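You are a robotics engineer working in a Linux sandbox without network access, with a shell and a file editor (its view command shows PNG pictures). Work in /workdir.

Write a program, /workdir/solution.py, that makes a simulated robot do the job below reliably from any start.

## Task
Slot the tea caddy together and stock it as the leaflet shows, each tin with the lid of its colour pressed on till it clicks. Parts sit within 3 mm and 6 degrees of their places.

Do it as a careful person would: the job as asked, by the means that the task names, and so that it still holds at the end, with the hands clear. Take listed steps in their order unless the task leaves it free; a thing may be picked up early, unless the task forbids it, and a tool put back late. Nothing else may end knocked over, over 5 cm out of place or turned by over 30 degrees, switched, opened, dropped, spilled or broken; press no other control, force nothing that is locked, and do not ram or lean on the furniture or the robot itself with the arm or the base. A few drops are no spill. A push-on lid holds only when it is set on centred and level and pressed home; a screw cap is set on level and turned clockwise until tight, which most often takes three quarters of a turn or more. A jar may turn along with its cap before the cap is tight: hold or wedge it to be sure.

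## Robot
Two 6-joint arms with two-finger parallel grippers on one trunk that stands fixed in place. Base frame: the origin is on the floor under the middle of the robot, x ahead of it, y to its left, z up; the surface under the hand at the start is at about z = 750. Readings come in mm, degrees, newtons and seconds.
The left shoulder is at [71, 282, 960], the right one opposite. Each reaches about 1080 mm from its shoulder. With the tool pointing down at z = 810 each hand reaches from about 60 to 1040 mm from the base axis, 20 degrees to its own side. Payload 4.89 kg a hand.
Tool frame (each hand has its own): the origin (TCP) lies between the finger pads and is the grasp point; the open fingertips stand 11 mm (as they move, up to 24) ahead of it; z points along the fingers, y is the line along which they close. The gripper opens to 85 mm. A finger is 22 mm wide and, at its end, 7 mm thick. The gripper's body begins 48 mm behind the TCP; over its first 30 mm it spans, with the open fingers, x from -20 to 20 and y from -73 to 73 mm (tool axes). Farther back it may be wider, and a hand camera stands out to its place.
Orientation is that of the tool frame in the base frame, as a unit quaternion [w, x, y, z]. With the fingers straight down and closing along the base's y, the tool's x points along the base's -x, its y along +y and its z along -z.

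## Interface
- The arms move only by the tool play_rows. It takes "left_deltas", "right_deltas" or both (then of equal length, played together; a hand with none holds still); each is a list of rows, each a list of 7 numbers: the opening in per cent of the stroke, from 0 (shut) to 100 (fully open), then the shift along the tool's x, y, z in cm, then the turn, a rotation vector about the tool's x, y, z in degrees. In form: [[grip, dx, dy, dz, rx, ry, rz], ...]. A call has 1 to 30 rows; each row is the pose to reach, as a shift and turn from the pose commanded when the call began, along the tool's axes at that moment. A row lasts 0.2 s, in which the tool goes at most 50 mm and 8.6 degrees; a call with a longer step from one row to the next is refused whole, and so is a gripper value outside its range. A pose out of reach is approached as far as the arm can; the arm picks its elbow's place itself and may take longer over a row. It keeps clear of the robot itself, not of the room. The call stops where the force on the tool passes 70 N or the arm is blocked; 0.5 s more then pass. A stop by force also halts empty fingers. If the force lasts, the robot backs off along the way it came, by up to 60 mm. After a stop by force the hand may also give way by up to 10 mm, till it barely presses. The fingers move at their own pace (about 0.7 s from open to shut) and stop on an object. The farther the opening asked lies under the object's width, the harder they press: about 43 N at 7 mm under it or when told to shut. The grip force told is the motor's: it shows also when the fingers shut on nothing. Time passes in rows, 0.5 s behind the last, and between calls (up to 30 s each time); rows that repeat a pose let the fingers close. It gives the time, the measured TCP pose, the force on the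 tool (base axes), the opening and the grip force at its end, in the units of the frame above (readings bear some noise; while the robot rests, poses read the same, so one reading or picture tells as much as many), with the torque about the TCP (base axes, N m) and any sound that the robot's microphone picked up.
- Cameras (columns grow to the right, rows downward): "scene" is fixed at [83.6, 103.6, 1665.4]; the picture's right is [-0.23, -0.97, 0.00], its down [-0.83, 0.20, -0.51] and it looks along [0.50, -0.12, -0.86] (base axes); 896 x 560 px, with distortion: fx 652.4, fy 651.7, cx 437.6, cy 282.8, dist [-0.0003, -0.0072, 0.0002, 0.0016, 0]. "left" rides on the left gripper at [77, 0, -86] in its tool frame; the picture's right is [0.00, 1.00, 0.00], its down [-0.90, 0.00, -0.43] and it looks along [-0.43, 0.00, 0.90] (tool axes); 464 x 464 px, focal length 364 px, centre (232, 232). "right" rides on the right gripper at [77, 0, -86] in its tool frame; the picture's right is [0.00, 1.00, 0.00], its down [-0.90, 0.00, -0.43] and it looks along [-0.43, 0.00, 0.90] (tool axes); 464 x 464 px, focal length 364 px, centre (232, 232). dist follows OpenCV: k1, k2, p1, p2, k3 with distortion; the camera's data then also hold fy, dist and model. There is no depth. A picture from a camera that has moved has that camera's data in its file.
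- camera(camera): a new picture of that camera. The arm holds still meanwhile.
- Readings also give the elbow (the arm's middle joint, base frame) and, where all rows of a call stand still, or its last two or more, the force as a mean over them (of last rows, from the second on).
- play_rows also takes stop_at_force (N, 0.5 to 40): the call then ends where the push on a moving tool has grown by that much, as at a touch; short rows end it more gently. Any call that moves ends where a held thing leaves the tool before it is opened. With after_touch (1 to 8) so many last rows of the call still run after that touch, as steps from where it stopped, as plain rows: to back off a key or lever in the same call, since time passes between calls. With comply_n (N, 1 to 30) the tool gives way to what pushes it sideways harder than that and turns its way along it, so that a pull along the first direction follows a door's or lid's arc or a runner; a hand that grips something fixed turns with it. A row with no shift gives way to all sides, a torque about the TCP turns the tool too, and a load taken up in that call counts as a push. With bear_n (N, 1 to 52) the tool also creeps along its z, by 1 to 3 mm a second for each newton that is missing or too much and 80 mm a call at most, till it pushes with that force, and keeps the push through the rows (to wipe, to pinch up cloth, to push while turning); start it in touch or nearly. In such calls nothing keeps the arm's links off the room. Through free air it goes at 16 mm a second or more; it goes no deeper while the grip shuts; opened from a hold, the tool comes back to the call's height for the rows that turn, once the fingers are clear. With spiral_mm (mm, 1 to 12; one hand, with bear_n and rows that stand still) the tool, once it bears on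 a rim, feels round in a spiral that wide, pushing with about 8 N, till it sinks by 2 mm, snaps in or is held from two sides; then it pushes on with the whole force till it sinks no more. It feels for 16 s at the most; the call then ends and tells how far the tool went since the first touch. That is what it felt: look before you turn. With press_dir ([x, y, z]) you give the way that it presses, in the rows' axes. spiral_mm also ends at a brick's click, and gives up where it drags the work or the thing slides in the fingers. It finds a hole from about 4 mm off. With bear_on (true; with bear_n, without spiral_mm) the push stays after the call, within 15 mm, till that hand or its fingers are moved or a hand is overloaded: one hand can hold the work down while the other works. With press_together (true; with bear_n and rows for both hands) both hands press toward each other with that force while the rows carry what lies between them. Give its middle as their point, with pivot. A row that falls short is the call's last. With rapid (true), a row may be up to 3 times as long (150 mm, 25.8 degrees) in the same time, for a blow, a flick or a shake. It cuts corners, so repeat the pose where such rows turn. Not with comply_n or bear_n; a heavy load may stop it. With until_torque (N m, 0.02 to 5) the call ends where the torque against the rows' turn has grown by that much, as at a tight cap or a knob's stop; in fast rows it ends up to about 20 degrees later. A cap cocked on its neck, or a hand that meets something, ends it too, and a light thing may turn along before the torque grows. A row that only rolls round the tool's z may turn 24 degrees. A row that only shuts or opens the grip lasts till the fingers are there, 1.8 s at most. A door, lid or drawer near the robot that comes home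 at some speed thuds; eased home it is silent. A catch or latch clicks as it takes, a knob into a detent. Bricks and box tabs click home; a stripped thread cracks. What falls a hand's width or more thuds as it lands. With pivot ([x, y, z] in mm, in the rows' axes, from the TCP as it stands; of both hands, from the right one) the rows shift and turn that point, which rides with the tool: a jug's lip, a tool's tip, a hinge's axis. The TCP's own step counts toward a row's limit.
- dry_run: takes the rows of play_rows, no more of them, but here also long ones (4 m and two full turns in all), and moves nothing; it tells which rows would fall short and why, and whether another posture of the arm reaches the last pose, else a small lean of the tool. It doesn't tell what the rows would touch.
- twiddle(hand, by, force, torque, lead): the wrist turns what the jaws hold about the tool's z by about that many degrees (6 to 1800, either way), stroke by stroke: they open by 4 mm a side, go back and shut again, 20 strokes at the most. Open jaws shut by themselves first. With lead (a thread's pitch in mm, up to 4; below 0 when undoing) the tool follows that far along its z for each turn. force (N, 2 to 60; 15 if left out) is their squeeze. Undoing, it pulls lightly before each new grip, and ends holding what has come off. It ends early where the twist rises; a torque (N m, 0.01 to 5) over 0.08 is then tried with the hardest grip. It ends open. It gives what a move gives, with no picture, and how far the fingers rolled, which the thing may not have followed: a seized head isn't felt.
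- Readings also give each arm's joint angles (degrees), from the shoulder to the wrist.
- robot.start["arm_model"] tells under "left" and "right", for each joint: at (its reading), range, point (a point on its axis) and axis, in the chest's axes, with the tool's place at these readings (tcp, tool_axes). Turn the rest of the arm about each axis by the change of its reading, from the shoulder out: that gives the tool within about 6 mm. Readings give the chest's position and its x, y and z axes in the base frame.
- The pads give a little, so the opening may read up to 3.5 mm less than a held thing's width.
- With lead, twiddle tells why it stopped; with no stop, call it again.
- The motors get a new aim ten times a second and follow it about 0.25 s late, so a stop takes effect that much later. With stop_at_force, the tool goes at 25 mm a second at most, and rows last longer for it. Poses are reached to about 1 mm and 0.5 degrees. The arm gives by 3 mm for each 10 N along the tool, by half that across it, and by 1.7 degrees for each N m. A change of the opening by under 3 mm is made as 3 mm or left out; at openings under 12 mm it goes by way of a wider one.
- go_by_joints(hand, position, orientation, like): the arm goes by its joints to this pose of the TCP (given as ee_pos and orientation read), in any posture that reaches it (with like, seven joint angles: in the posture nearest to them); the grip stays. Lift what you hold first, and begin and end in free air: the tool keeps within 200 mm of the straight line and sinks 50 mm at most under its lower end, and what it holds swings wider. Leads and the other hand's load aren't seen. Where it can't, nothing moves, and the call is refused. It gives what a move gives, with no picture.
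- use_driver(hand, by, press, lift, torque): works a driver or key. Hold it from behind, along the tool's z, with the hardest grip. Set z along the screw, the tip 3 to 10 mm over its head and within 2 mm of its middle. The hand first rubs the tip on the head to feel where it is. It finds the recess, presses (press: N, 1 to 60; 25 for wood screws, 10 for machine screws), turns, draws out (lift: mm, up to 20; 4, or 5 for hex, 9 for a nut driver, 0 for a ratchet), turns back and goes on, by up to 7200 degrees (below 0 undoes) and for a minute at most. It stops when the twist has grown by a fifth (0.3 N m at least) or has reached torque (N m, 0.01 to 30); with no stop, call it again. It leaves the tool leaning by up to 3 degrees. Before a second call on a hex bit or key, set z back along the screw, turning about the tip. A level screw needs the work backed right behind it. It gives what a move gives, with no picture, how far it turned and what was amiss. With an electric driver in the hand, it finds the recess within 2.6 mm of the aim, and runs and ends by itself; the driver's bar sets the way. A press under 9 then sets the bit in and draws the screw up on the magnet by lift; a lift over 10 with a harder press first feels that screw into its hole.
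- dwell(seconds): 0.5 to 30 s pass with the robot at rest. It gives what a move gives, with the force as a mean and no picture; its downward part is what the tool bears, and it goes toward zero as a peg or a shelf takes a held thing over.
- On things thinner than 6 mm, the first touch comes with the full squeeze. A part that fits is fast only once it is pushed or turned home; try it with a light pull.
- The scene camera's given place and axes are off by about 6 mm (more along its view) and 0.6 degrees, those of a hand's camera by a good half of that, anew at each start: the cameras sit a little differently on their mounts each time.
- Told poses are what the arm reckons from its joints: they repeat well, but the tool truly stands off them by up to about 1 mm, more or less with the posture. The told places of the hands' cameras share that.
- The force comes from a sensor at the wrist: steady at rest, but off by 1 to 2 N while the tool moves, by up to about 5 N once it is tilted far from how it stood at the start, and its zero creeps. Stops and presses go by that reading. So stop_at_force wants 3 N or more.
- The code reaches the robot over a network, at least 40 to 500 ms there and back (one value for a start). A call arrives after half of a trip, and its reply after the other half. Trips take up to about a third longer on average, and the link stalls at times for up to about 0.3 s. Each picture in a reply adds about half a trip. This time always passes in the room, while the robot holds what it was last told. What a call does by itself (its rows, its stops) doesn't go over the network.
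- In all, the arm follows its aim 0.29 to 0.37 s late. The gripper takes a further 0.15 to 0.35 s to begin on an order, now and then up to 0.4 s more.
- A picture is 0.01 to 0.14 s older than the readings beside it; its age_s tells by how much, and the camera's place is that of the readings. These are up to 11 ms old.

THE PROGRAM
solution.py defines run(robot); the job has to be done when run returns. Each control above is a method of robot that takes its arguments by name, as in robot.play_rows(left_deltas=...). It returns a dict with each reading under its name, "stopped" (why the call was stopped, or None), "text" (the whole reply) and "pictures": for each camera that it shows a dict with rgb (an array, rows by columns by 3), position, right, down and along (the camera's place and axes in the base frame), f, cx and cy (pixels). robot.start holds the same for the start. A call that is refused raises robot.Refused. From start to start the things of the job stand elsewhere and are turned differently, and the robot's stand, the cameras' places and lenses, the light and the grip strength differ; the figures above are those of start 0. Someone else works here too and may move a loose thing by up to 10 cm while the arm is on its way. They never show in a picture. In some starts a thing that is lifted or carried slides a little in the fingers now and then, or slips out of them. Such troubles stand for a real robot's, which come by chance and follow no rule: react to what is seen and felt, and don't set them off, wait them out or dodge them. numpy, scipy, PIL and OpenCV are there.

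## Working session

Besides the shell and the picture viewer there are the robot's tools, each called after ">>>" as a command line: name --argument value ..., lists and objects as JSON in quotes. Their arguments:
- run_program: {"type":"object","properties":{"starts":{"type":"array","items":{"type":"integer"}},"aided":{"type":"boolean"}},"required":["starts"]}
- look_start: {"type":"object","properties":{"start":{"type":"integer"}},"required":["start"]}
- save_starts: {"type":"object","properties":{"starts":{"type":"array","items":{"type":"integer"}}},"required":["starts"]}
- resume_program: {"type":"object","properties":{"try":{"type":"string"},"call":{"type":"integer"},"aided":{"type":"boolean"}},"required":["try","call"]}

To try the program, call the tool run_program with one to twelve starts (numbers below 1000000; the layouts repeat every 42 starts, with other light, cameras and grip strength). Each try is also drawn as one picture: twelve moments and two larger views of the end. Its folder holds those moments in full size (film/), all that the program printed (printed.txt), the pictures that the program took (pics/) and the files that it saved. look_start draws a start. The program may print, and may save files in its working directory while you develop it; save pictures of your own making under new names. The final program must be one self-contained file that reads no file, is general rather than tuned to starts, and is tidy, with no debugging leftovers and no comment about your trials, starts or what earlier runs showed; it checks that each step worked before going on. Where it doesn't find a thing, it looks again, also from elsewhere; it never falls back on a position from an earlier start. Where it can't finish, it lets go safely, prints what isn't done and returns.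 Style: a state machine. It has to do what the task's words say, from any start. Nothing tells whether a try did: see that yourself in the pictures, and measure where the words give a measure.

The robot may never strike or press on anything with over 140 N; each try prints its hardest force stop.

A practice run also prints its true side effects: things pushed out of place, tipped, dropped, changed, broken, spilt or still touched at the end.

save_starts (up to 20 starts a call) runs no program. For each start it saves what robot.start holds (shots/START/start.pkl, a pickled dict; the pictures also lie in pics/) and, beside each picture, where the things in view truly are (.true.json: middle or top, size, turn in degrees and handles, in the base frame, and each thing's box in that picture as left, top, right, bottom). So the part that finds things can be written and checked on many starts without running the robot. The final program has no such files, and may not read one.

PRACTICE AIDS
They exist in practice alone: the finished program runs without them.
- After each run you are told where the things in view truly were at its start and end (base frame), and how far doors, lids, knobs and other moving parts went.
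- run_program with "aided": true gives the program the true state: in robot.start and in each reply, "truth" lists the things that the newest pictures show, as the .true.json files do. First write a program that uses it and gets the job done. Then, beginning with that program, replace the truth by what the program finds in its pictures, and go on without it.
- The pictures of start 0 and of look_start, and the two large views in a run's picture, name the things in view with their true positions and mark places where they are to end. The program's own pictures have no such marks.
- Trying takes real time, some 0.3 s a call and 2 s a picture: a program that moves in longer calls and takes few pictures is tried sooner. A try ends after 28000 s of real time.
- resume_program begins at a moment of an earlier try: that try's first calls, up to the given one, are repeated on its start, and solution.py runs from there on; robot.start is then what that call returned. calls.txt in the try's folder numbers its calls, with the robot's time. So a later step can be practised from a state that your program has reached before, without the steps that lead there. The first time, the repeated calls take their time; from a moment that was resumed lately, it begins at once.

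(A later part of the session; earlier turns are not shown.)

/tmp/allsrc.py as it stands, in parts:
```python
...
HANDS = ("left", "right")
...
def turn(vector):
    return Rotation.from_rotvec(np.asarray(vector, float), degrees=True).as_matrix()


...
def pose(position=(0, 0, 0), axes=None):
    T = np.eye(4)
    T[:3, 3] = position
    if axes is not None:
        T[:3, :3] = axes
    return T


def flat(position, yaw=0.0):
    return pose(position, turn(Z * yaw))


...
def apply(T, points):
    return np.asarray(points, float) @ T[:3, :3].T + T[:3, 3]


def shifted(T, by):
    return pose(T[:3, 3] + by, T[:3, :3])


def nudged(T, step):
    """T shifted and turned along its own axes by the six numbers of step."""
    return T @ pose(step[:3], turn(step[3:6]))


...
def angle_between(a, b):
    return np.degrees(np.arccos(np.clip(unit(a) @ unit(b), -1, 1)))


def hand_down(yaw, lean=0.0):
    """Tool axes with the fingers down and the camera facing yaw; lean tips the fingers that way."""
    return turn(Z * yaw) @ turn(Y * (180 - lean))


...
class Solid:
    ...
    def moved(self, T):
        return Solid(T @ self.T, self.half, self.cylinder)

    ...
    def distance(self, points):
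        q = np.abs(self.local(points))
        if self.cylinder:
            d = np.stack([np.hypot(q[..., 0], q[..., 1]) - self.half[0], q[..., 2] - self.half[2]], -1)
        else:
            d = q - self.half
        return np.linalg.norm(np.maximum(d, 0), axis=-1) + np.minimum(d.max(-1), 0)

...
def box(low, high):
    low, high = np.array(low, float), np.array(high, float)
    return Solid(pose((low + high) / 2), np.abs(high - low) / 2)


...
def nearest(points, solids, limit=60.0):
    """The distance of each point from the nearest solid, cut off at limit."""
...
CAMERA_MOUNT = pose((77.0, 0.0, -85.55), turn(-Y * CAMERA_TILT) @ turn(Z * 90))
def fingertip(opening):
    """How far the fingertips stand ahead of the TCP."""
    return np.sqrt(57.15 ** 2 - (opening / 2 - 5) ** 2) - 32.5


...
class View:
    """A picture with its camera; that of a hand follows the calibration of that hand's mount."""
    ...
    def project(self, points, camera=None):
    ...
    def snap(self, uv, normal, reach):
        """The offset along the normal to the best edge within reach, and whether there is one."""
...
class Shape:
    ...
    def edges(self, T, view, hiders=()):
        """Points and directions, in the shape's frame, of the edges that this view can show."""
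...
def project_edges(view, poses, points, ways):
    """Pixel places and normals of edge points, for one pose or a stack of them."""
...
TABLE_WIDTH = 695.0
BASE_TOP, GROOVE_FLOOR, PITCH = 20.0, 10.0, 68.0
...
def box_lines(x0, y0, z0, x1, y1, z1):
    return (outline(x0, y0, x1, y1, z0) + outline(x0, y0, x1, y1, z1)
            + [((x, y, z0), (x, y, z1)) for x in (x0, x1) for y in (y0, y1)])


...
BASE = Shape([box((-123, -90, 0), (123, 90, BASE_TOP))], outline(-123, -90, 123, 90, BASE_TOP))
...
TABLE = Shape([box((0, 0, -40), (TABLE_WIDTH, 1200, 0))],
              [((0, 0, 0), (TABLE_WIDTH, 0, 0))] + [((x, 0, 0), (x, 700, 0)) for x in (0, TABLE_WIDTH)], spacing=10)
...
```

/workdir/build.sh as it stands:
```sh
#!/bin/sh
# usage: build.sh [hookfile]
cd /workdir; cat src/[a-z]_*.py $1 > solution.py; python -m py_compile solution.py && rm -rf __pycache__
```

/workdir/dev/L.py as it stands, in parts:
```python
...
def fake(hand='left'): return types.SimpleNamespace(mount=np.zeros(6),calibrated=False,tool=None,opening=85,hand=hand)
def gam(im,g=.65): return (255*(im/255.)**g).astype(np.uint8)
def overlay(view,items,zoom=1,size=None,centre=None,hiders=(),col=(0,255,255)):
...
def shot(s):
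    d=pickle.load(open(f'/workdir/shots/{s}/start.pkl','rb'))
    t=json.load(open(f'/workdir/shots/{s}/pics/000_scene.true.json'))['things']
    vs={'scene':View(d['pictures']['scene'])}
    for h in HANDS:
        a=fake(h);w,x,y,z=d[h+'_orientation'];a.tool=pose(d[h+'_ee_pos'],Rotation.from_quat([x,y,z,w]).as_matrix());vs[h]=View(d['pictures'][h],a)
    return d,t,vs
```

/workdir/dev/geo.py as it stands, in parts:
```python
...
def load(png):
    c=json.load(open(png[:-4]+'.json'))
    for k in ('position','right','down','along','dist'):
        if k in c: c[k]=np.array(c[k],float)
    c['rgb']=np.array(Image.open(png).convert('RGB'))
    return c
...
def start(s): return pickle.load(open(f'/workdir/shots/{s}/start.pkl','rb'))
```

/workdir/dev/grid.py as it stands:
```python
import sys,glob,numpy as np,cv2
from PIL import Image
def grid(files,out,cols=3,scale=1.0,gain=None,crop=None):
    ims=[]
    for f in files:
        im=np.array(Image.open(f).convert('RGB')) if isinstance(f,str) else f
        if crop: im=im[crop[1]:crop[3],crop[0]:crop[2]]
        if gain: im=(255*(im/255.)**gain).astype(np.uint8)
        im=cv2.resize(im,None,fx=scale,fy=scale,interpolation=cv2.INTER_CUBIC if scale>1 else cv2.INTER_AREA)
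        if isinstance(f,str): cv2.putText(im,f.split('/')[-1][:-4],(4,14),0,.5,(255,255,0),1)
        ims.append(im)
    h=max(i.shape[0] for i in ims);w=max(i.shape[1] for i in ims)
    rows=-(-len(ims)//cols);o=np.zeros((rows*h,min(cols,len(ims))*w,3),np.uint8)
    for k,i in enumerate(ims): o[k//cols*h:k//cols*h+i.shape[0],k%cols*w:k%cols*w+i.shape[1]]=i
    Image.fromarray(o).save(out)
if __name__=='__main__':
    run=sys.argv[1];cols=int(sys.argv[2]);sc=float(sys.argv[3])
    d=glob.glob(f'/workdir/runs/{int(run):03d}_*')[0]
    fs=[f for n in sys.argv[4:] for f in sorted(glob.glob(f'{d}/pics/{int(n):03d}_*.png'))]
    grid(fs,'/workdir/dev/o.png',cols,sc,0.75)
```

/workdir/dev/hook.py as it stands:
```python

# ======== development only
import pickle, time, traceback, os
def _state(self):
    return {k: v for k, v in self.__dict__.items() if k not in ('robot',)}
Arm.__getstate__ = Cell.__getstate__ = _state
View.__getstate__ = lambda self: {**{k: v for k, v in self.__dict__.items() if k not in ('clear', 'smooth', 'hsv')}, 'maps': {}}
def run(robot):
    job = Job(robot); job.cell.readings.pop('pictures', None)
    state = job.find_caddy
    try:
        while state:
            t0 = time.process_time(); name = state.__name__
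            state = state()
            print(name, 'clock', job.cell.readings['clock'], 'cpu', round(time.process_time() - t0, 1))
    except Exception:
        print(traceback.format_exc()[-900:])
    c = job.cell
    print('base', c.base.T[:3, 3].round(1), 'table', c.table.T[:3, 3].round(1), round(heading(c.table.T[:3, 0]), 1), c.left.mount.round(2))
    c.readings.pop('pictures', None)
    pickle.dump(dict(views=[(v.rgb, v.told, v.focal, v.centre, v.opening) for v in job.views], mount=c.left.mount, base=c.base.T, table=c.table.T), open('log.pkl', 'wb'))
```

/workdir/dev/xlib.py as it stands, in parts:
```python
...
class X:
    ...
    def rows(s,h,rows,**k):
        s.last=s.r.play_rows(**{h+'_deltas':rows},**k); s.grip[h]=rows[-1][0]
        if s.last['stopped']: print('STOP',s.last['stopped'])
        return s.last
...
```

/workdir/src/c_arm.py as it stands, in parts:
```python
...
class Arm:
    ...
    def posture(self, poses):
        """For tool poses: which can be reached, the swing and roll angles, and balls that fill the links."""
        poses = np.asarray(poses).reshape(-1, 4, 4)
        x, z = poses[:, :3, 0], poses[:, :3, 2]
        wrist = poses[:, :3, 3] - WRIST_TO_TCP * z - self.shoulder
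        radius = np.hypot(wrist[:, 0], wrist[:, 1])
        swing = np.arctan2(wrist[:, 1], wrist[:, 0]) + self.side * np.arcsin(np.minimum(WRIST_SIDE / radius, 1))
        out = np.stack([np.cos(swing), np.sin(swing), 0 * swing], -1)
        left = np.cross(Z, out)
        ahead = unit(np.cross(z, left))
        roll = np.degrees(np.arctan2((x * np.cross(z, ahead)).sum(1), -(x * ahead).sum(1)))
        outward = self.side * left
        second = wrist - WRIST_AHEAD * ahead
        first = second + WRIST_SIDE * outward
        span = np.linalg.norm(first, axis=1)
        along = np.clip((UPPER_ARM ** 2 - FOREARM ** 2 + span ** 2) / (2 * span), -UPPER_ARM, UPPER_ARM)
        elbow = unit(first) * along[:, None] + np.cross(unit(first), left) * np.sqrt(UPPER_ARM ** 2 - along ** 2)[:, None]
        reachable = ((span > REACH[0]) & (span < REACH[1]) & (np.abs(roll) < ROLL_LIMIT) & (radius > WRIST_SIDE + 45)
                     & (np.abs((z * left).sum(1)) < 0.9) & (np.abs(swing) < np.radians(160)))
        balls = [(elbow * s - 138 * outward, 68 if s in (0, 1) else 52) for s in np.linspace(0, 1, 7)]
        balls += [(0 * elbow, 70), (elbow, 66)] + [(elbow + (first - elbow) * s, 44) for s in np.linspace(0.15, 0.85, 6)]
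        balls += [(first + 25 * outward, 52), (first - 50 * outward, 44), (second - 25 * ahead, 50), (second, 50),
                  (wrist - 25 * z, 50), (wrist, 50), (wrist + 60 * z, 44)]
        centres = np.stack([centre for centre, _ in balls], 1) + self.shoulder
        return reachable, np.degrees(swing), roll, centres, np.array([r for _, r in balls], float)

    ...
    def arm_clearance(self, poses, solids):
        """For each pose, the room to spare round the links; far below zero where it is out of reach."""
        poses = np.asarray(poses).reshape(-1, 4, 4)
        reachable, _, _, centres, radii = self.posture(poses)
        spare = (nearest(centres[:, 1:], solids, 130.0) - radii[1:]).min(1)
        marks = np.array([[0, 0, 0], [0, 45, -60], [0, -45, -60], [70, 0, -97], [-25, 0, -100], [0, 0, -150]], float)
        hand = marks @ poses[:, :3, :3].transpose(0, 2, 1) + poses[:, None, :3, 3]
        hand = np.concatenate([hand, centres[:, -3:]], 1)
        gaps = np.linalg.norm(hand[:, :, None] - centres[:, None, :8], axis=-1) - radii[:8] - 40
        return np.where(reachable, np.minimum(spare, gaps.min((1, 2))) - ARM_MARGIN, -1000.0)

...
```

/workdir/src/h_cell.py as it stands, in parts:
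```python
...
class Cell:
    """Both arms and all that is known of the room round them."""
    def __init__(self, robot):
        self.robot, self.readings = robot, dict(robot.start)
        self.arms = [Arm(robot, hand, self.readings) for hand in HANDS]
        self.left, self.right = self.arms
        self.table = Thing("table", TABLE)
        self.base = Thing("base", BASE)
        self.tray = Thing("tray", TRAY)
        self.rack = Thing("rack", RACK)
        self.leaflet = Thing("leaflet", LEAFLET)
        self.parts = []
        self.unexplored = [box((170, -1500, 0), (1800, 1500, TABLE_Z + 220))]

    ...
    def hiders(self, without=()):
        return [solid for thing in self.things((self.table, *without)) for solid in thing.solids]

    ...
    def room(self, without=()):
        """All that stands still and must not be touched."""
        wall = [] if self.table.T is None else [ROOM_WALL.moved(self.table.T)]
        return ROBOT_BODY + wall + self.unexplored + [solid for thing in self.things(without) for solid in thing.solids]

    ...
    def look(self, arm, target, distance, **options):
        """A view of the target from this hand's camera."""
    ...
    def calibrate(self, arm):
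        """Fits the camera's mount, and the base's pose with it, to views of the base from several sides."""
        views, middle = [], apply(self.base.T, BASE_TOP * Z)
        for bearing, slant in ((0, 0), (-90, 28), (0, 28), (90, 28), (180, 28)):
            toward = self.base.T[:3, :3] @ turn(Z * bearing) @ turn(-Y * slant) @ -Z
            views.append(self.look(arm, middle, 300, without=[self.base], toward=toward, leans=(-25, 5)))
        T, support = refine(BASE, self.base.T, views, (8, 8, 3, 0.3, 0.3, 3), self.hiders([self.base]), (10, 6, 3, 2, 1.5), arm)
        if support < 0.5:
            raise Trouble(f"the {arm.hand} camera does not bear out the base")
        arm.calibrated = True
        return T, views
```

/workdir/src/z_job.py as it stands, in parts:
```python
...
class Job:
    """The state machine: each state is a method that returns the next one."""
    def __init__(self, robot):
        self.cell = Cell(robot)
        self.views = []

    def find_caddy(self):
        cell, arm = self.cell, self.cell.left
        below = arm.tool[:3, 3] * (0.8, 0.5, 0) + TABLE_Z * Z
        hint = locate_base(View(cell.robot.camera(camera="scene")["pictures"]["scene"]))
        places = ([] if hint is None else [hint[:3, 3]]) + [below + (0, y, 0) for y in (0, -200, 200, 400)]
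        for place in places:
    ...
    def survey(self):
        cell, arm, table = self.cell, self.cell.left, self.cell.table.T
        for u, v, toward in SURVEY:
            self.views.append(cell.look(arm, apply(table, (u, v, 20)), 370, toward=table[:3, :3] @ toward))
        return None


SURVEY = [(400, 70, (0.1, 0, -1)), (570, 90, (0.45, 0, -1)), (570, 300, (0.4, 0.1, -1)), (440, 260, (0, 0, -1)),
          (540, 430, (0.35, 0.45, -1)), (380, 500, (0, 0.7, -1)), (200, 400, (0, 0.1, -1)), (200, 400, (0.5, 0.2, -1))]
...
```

```bash
cd /workdir/dev; cat >> L.py <<'E'
class Mock:
    Refused=RuntimeError
    def __init__(self,s):
        self.start=pickle.load(open(f'/workdir/shots/{s}/start.pkl','rb'));self.r={k:v for k,v in self.start.items() if k!='pictures'};self.calls=0
        self.T={h:pose(self.r[h+'_ee_pos'],Rotation.from_quat(np.roll(self.r[h+'_orientation'],-1)).as_matrix()) for h in HANDS}
    def play_rows(self,left_deltas=None,right_deltas=None,**o):
        h='left' if left_deltas else 'right';rows=left_deltas or right_deltas;r=np.array(rows[-1]);self.calls+=1
        self.T[h]=nudged(self.T[h],np.r_[r[1:4]*10,r[4:]]);self.r['clock']+=.2*len(rows)+.8
        self.r[h+'_ee_pos']=self.T[h][:3,3];self.r[h+'_orientation']=np.roll(Rotation.from_matrix(self.T[h][:3,:3]).as_quat(),1);self.r[h+'_opening']=r[0]*.85
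        return dict(self.r,stopped=None,text='')
    def camera(self,camera):
        p=dict(self.start['pictures'][camera])
        if camera!='scene':
            C=self.T[camera]@CAMERA_MOUNT;p.update(position=C[:3,3],right=C[:3,0],down=C[:3,1],along=C[:3,2])
        return dict(pictures={camera:p})
E
cat > t11.py <<'E'
from L import *
c=Cell(Mock(2));a=c.left
T=pose((450,200,1150),hand_down(0,-25))
ok,sw,ro,cen,rad=a.posture(T);print(ok,a.shoulder)
for s in c.room(): print((s.distance(cen[0])-rad).round())
E
python t11.py
```

```text
[ True] [ 60.1 420.1 959.9]
[ 92. 178. 249. 319. 390. 460. 515.  90. 517. 543. 550. 562. 579. 599. 623. 647. 649. 636. 636. 672. 647. 594.]
[181. 198. 199. 200. 201. 202. 188. 317. 325. 360. 379. 402. 431. 464. 499. 550. 508. 433. 452. 540. 530. 512.]
[ 23.  95. 160. 228. 297. 367. 421. -10. 417. 444. 454. 470. 491. 517. 546. 574. 584. 584. 588. 637. 614. 565.]
[569. 594. 611. 635. 664. 700. 724. 702. 838. 858. 859. 864. 871. 881. 894. 924. 872. 802. 802. 829. 811. 775.]
[ 65.  88. 126. 179. 240. 305. 355.  40. 353. 373. 377. 381. 385. 389. 393. 389. 397. 402. 391. 372. 349. 301.]
```

```bash
cd /workdir; python - <<'E'
s=open('src/c_arm.py').read()
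s=s.replace('''balls = [(elbow * s - 138 * outward, 68 if s in (0, 1) else 52) for s in np.linspace(0, 1, 7)]
        balls += [(0 * elbow, 70), (elbow, 66)] +''','''balls = [(0 * elbow, 70)] + [(elbow * s - 138 * outward, 68 if s in (0, 1) else 52) for s in np.linspace(0, 1, 7)]
        balls += [(elbow, 66)] +''')
s=s.replace("(nearest(centres[:, 1:], solids, 130.0) - radii[1:])","(nearest(centres[:, 3:], solids, 130.0) - radii[3:])")
open('src/c_arm.py','w').write(s)
s=open('src/h_cell.py').read()
s=s.replace("box((170, -1500, 0)","box((260, -1500, 0)")
open('src/h_cell.py','w').write(s)
E
cat > dev/t11.py <<'E'
from L import *
def truth_frames(s):
    d,t,vs=shot(s);B=flat((*t[0]['centre'][:2],750),t[0]['yaw'])
    g=[o for o in t if 'green' in o['name']][0];F=flat((0,0,750),-45 if t[0]['yaw']<-20 else 0)
    F=shifted(F,np.r_[g['centre'][:2],750]-apply(F,(487,210,0)))
    return B,F,t
if __name__=='__main__':
  for s in map(int,sys.argv[1:]):
    m=Mock(s);j=Job(m);c=j.cell;B,F,t=truth_frames(s);t0=time.time()
    v=[c.look(c.left,B[:3,3],480,toward=-Z)];v.append(c.look(c.left,apply(B,(-40,-20,0)),480,toward=-Z,unlike=v,spread=15))
    c.base.T,c.table.T=B,F;c.unexplored=[box((0, 0, 0), (TABLE_WIDTH, 1200, 120)).moved(F),box((0, 490, 0), (TABLE_WIDTH - 130, 1200, 275)).moved(F)]
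    try: c.calibrate(c.left)
    except Trouble as e: print(e)
    j.survey()
    print(s,m.calls,m.r['clock'],round(time.time()-t0,1),c.right.aim[:3,3].round(),[round(angle_between(v.camera[:3,2],F[:3,:3]@w[2])) for v,w in zip(j.views,SURVEY)])
E
cd dev; python t11.py 0 2 20 29
```

```text
the left camera does not bear out the base
0 16 42.199999999999996 1.2 [ 332. -547. 1120.] [6, 25, 23, 1, 4, 4, 10, 5]
the left camera does not bear out the base
2 18 45.199999999999996 1.1 [ 356. -472. 1120.] [6, 25, 23, 0, 4, 5, 10, 4]
the left camera does not bear out the base
20 18 45.6 1.0 [ 332. -547. 1120.] [6, 24, 22, 0, 3, 5, 9, 3]
the left camera does not bear out the base
29 19 50.199999999999996 1.1 [ 332. -547. 1120.] [6, 25, 23, 1, 16, 4, 10, 5]
```

```bash
cd /workdir; sed -i "s/^    c = job.cell$/    c = job.cell\n    if c.table.T is None: return/" dev/hook.py; ./build.sh dev/hook.py
```

```text
(no output)
```

>>> run_program --starts '[2,20,3]'

```text
start 2: the program ran to its end; ended at 59 s after 34 calls; force stops 0; side effects: none; picture: runs/011_start2/film.png
truly, at the start (base frame, mm): caddy base middle [448.0, 216.0, 760.0], turned -45.0 degrees; short wall middle [608.0, 368.0, 785.0], turned 45.0 degrees; short wall middle [632.0, 344.0, 785.0], turned 45.0 degrees; short wall middle [656.0, 320.0, 785.0], turned 45.0 degrees; short wall middle [680.0, 296.0, 785.0], turned 45.0 degrees; long wall middle [584.0, 392.0, 780.0], turned 45.0 degrees; long wall middle [560.0, 416.0, 780.0], turned 45.0 degrees; tall wall middle [536.0, 440.0, 810.0], turned 45.0 degrees; green tea tin middle [689.0, 39.0, 793.0], turned -45.0 degrees; red tea tin middle [797.0, 25.0, 793.0], turned 161.0 degrees; yellow tea tin middle [900.0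, 226.0, 787.0], turned 110.0 degrees; white pot middle [707.0, -191.0, 794.0], turned 109.0 degrees; white name clip middle [556.0, -35.0, 766.0], turned 158.0 degrees; brown pot middle [721.0, 128.0, 800.0], turned 120.0 degrees; brown name clip middle [572.0, -116.0, 760.0], turned 140.0 degrees; blue pot middle [694.0, -64.0, 800.0], turned 48.0 degrees
truly, at the end (base frame, mm): caddy base middle [448.0, 216.0, 760.0], turned -45.0 degrees; short wall middle [608.0, 368.0, 785.0], turned 45.0 degrees; short wall middle [632.0, 344.0, 785.0], turned 45.0 degrees; short wall middle [656.0, 320.0, 785.0], turned 45.0 degrees; short wall middle [680.0, 296.0, 785.0], turned 45.0 degrees; long wall middle [584.0, 392.0, 780.0], turned 45.0 degrees; long wall middle [560.0, 416.0, 780.0], turned 45.0 degrees; tall wall middle [536.0, 440.0, 810.0], turned 45.0 degrees; green tea tin middle [689.0, 39.0, 793.0], turned -45.0 degrees; red tea tin middle [797.0, 25.0, 793.0], turned 161.0 degrees; yellow tea tin middle [900.0, 226.0, 787.0], turned 110.0 degrees; white pot middle [707.0, -191.0, 794.0], turned 109.0 degrees; white name clip middle [556.0, -35.0, 766.0], turned 158.0 degrees; brown name clip middle [572.0, -116.0, 760.0], turned 140.0 degrees; blue pot middle [694.0, -64.0, 800.0], turned 48.0 degrees; blue name clip middle [849.0, -39.0, 760.0], turned -70.0 degrees
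find_caddy clock 6.5 cpu 2.1
calibrate clock 30.2 cpu 0.4
survey clock 58.2 cpu 0.8
base [447.4 217.3 748.8] table [241.8 285.2 750. ] -45.2 [ 2.07  0.76  8.07 -0.25  0.23  0.07]

start 20: the program ran to its end; ended at 55 s after 32 calls; force stops 0; side effects: none; picture: runs/011_start20/film.png
truly, at the start (base frame, mm): caddy base middle [346.0, 359.0, 760.0], turned -3.0 degrees; short wall middle [370.0, 590.0, 785.0], turned 90.0 degrees; short wall middle [404.0, 590.0, 785.0], turned 90.0 degrees; short wall middle [438.0, 590.0, 785.0], turned 90.0 degrees; short wall middle [472.0, 590.0, 785.0], turned 90.0 degrees; long wall middle [336.0, 590.0, 780.0], turned 90.0 degrees; long wall middle [302.0, 590.0, 780.0], turned 90.0 degrees; tall wall middle [268.0, 590.0, 810.0], turned 90.0 degrees; green tea tin middle [660.0, 415.0, 793.0], turned 0.0 degrees; red tea tin middle [786.0, 353.0, 793.0], turned -65.0 degrees; yellow tea tin middle [582.0, 322.0, 793.0], turned -135.0 degrees; white pot middle [629.0, 635.0, 794.0], turned -174.0 degrees; white name clip middle [827.0, 230.0, 760.0], turned 155.0 degrees; brown pot middle [666.0, 556.0, 797.0], turned 94.0 degrees; brown name clip middle [489.0, 229.0, 760.0], turned 43.0 degrees; blue pot middle [583.0, 524.0, 800.0], turned -123.0 degrees
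truly, at the end (base frame, mm): caddy base middle [346.0, 359.0, 760.0], turned -3.0 degrees; short wall middle [370.0, 590.0, 785.0], turned 90.0 degrees; short wall middle [404.0, 590.0, 785.0], turned 90.0 degrees; short wall middle [438.0, 590.0, 785.0], turned 90.0 degrees; short wall middle [472.0, 590.0, 785.0], turned 90.0 degrees; long wall middle [336.0, 590.0, 780.0], turned 90.0 degrees; long wall middle [302.0, 590.0, 780.0], turned 90.0 degrees; tall wall middle [268.0, 590.0, 810.0], turned 90.0 degrees; green tea tin middle [660.0, 415.0, 793.0], turned 0.0 degrees; red tea tin middle [786.0, 353.0, 793.0], turned -65.0 degrees; yellow tea tin middle [582.0, 322.0, 793.0], turned -135.0 degrees; white pot middle [629.0, 635.0, 794.0], turned -174.0 degrees; white name clip middle [827.0, 230.0, 760.0], turned 155.0 degrees; brown pot middle [666.0, 556.0, 797.0], turned 94.0 degrees; brown name clip middle [489.0, 229.0, 760.0], turned 43.0 degrees; blue pot middle [583.0, 524.0, 800.0], turned -123.0 degrees
find_caddy clock 6.2 cpu 2.1
calibrate clock 30.5 cpu 0.4
survey clock 54.7 cpu 0.7
base [346.2 359.6 748.8] table [169.1 201.  750. ] -0.1 [ 1.    3.51 -8.26  0.15 -0.07 -0.31]

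start 3: the program ran to its end; ended at 49 s after 33 calls; force stops 0; side effects: none; picture: runs/011_start3/film.png
truly, at the start (base frame, mm): caddy base middle [480.0, 70.0, 760.0], turned -37.0 degrees; short wall middle [679.0, 226.0, 785.0], turned 45.0 degrees; short wall middle [703.0, 202.0, 785.0], turned 45.0 degrees; short wall middle [727.0, 178.0, 785.0], turned 45.0 degrees; short wall middle [751.0, 154.0, 785.0], turned 45.0 degrees; long wall middle [655.0, 250.0, 780.0], turned 45.0 degrees; long wall middle [631.0, 274.0, 780.0], turned 45.0 degrees; tall wall middle [607.0, 298.0, 810.0], turned 45.0 degrees; green tea tin middle [752.0, -93.0, 793.0], turned -47.0 degrees; red tea tin middle [803.0, -292.0, 787.0], turned 27.0 degrees; yellow tea tin middle [912.0, -192.0, 787.0], turned -140.0 degrees; white pot middle [617.0, -72.0, 800.0], turned -133.0 degrees; white name clip middle [638.0, -250.0, 758.0], turned -10.0 degrees; brown pot middle [816.0, 92.0, 794.0], turned -70.0 degrees; brown name clip middle [715.0, -26.0, 766.0], turned -33.0 degrees; blue pot middle [776.0, -17.0, 800.0], turned 44.0 degrees
truly, at the end (base frame, mm): caddy base middle [480.0, 70.0, 760.0], turned -37.0 degrees; short wall middle [679.0, 226.0, 785.0], turned 45.0 degrees; short wall middle [703.0, 202.0, 785.0], turned 45.0 degrees; short wall middle [727.0, 178.0, 785.0], turned 45.0 degrees; short wall middle [751.0, 154.0, 785.0], turned 45.0 degrees; long wall middle [655.0, 250.0, 780.0], turned 45.0 degrees; long wall middle [631.0, 274.0, 780.0], turned 45.0 degrees; tall wall middle [607.0, 298.0, 810.0], turned 45.0 degrees; green tea tin middle [752.0, -93.0, 793.0], turned -47.0 degrees; red tea tin middle [803.0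, -292.0, 787.0], turned 27.0 degrees; yellow tea tin middle [912.0, -192.0, 787.0], turned -140.0 degrees; white pot middle [617.0, -72.0, 800.0], turned -133.0 degrees; white name clip middle [638.0, -250.0, 758.0], turned -10.0 degrees; brown pot middle [816.0, 92.0, 794.0], turned -70.0 degrees; brown name clip middle [715.0, -26.0, 766.0], turned -33.0 degrees; blue pot middle [776.0, -17.0, 800.0], turned 44.0 degrees
find_caddy clock 5.0 cpu 2.1
calibrate clock 24.5 cpu 0.4
survey clock 48.9 cpu 0.8
base [479.3  70.1 749.2] table [260.   93.9 750. ] -44.9 [ 0.15  3.31  3.52  0.18 -0.16 -0.13]
```

```bash
cd /workdir/dev; cat >> L.py <<'E'
def load(run,s):
    d=pickle.load(open(f'/workdir/runs/{int(run):03d}_start{s}/log.pkl','rb'));a=fake();a.mount=d['mount'];a.calibrated=True;vs=[]
    for rgb,told,focal,centre,op in d['views']:
        a.opening=op;v=View(dict(rgb=rgb,position=told[:3,3],right=told[:3,0],down=told[:3,1],along=told[:3,2],f=focal[0],cx=centre[0]+.5,cy=centre[1]+.5),a);vs.append(v)
    d['truth']=json.load(open(f'/workdir/shots/{s%42}/pics/000_scene.true.json'))['things']
    return d,a,vs
E
cat > t12.py <<'E'
from L import *
from scipy.optimize import least_squares
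for s in (2,20,3):
    d,a,vs=load(11,s);T=d['base'];M=[]
    for v in vs[:7]:
        p,w=BASE.edges(T,v);uv,n=project_edges(v,T,p,w);o,wt=v.snap(uv,n,2.5);M.append((v,p,uv+n*o[:,None],n,wt))
    print(s,[round(float(np.median(np.abs(((v.project(apply(T,p))-f)*n).sum(1)))),2) for v,p,f,n,wt in M])
    for k in (12,13,14):
        def res(x):
            x=np.r_[x,np.zeros(15-len(x))];r=[]
            for v,p,f,n,wt in M:
                u=(v.project(apply(nudged(T,x[:6]),p),nudged(v.told,x[6:12]))-v.centre);u=u*(1+x[12]/100+x[13]/100*(u**2).sum(1,keepdims=True)/364**2)+v.centre
                r.append(((u-f)*n).sum(1)*np.sqrt(wt))
            return np.concatenate(r+[x[3:5]/.3])
        r=least_squares(res,np.r_[np.zeros(6),a.mount,np.zeros(k-12)],loss='cauchy',f_scale=.5);print(r.x,round(r.cost,1))
d,a,vs=load(11,3)
grid([overlay(v,[(BASE,d['base']),(TABLE,d['table'])]) for v in vs],'o.png',4,.85)
E
python t12.py
```

```text
2 [0.16, 0.16, 0.07, 0.12, 0.16, 0.1, 0.17]
[-0.03 -0.   -0.15 -0.01 -0.02 -0.02  2.26  0.68  8.26 -0.26  0.2   0.08] 26.6
[-0.03 -0.   -0.24 -0.01 -0.01 -0.01  2.27  0.68  7.72 -0.26  0.19  0.08  0.21] 25.7
[-0.02  0.   -0.33 -0.01 -0.   -0.01  2.3   0.52  8.03 -0.28  0.19  0.07  0.26 -0.69] 24.7
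20 [0.22, 0.2, 0.18, 0.18, 0.14, 0.14, 0.11]
[ 0.02 -0.01  0.19 -0.   -0.01 -0.1   1.46  3.72 -8.42  0.17 -0.16 -0.22] 23.0
[ 0.02 -0.    0.02 -0.   -0.   -0.09  1.44  3.57 -9.16  0.15 -0.15 -0.24  0.3 ] 21.8
[ 0.02 -0.    0.02 -0.01 -0.01 -0.08  1.46  3.56 -8.94  0.15 -0.15 -0.24  0.28 -0.29] 21.7
3 [0.28, 0.56, 0.1, 0.16, 0.13, 0.15, 0.17]
[ 0.02 -0.03 -0.02  0.    0.   -0.41  0.97  3.87  3.53  0.28 -0.32  0.24] 25.6
[ 0.02 -0.04 -0.24 -0.    0.01 -0.41  1.01  3.7   2.52  0.26 -0.33  0.25  0.4 ] 23.4
[ 0.02 -0.04 -0.24 -0.    0.   -0.41  1.01  3.7   2.53  0.26 -0.33  0.25  0.4  -0.01] 23.4
```

View /workdir/dev/o.png

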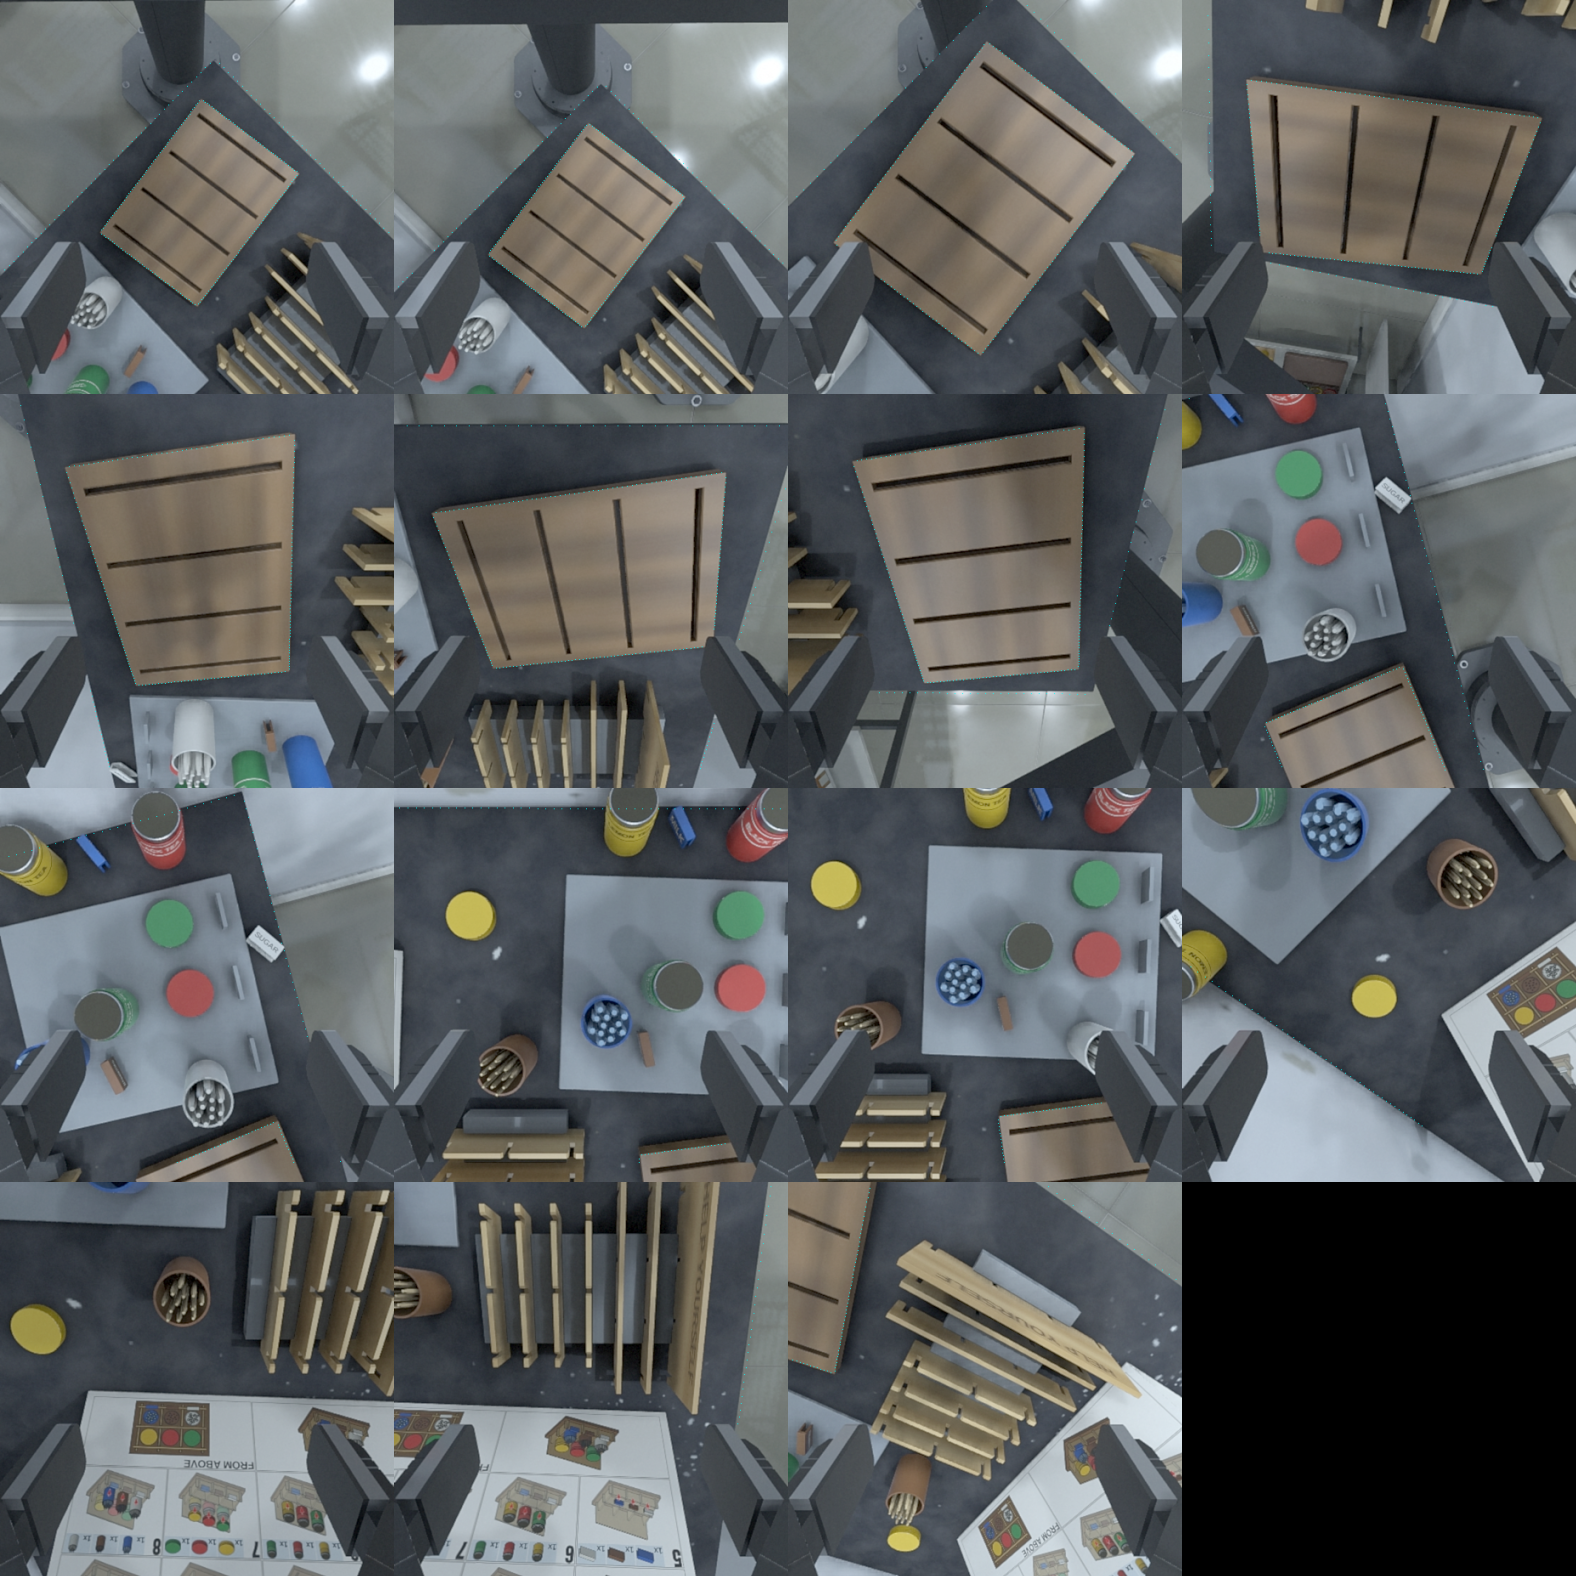

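```bash
cd /workdir/dev; cat > t13.py <<'E'
from L import *
ims=[]
for s in (2,20,3):
    d,a,vs=load(11,s);v=vs[3]
    y,tip=v.opening/2,fingertip(v.opening)
    P=[]
    for sg in (1,-1):
        for p,q in box_lines(-11,y,tip-37.5,11,y+7,tip): P+=[np.array(p)*(1,sg,1)+(np.array(q)-p)*(1,sg,1)*t for t in np.linspace(0,1,12)]
    im=cv2.resize(gam(v.rgb),None,fx=3,fy=3,interpolation=cv2.INTER_CUBIC)
    for u in v.project(apply(v.tool,np.array(P))): cv2.circle(im,tuple(((u+.5)*3-.5).round().astype(int).tolist()),1,(255,0,0),-1)
    ims.append(np.hstack([im[800:,:450],im[800:,-450:]]));print(v.opening)
grid(ims[1:],'o.png',2,1)
E
python t13.py
```

```text
85.0
85.1
85.3
```

View /workdir/dev/o.png

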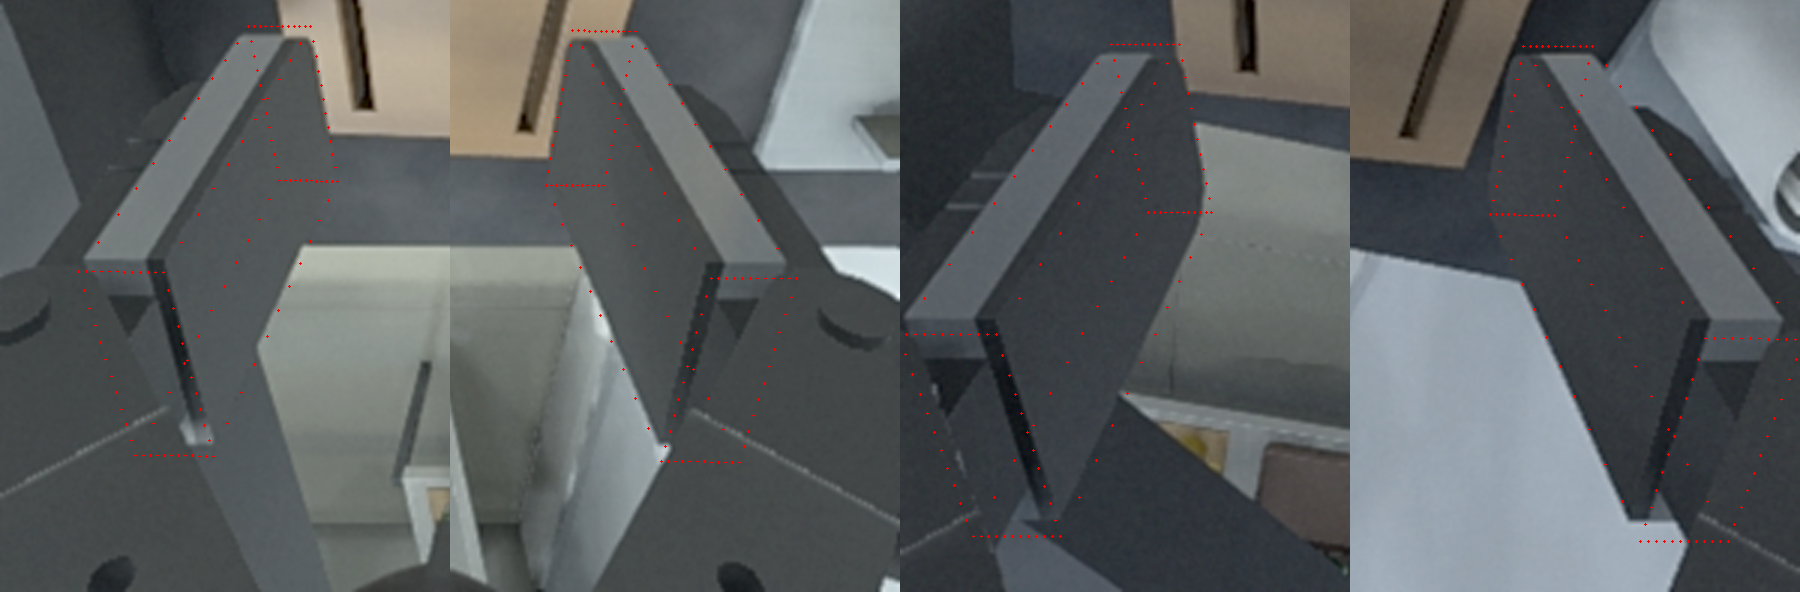

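```bash
cd /workdir; python - <<'E'
s=open('src/h_cell.py').read()
s=s.replace('''        views, middle = [], apply(self.base.T, BASE_TOP * Z)
        for bearing, slant in ((0, 0), (-90, 28), (0, 28), (90, 28), (180, 28)):
            toward = self.base.T[:3, :3] @ turn(Z * bearing) @ turn(-Y * slant) @ -Z
            views.append(self.look(arm, middle, 300, without=[self.base], toward=toward, leans=(-25, 5)))
''','''        views = []
        for bearing, slant, x, y in ((0, 0, 90, 0), (0, 0, -90, 0), (-90, 30, 60, 0), (0, 30, 0, 60), (90, 30, -60, 0),
                                     (180, 30, 0, -60)):
            toward = self.base.T[:3, :3] @ turn(Z * bearing) @ turn(-Y * slant) @ -Z
            views.append(self.look(arm, apply(self.base.T, (x, y, BASE_TOP)), 300, without=[self.base], toward=toward,
                                   leans=(-25, 5)))
''')
s=s.replace("(8, 8, 3, 0.3, 0.3, 3), self.hiders([self.base]), (10, 6, 3, 2, 1.5), arm)","(8, 8, 3, 0.1, 0.1, 3), self.hiders([self.base]),\n                            (12, 8, 5, 3, 2, 1.5), arm)")
open('src/h_cell.py','w').write(s)
E
./build.sh dev/hook.py
```

```text
(no output)
```

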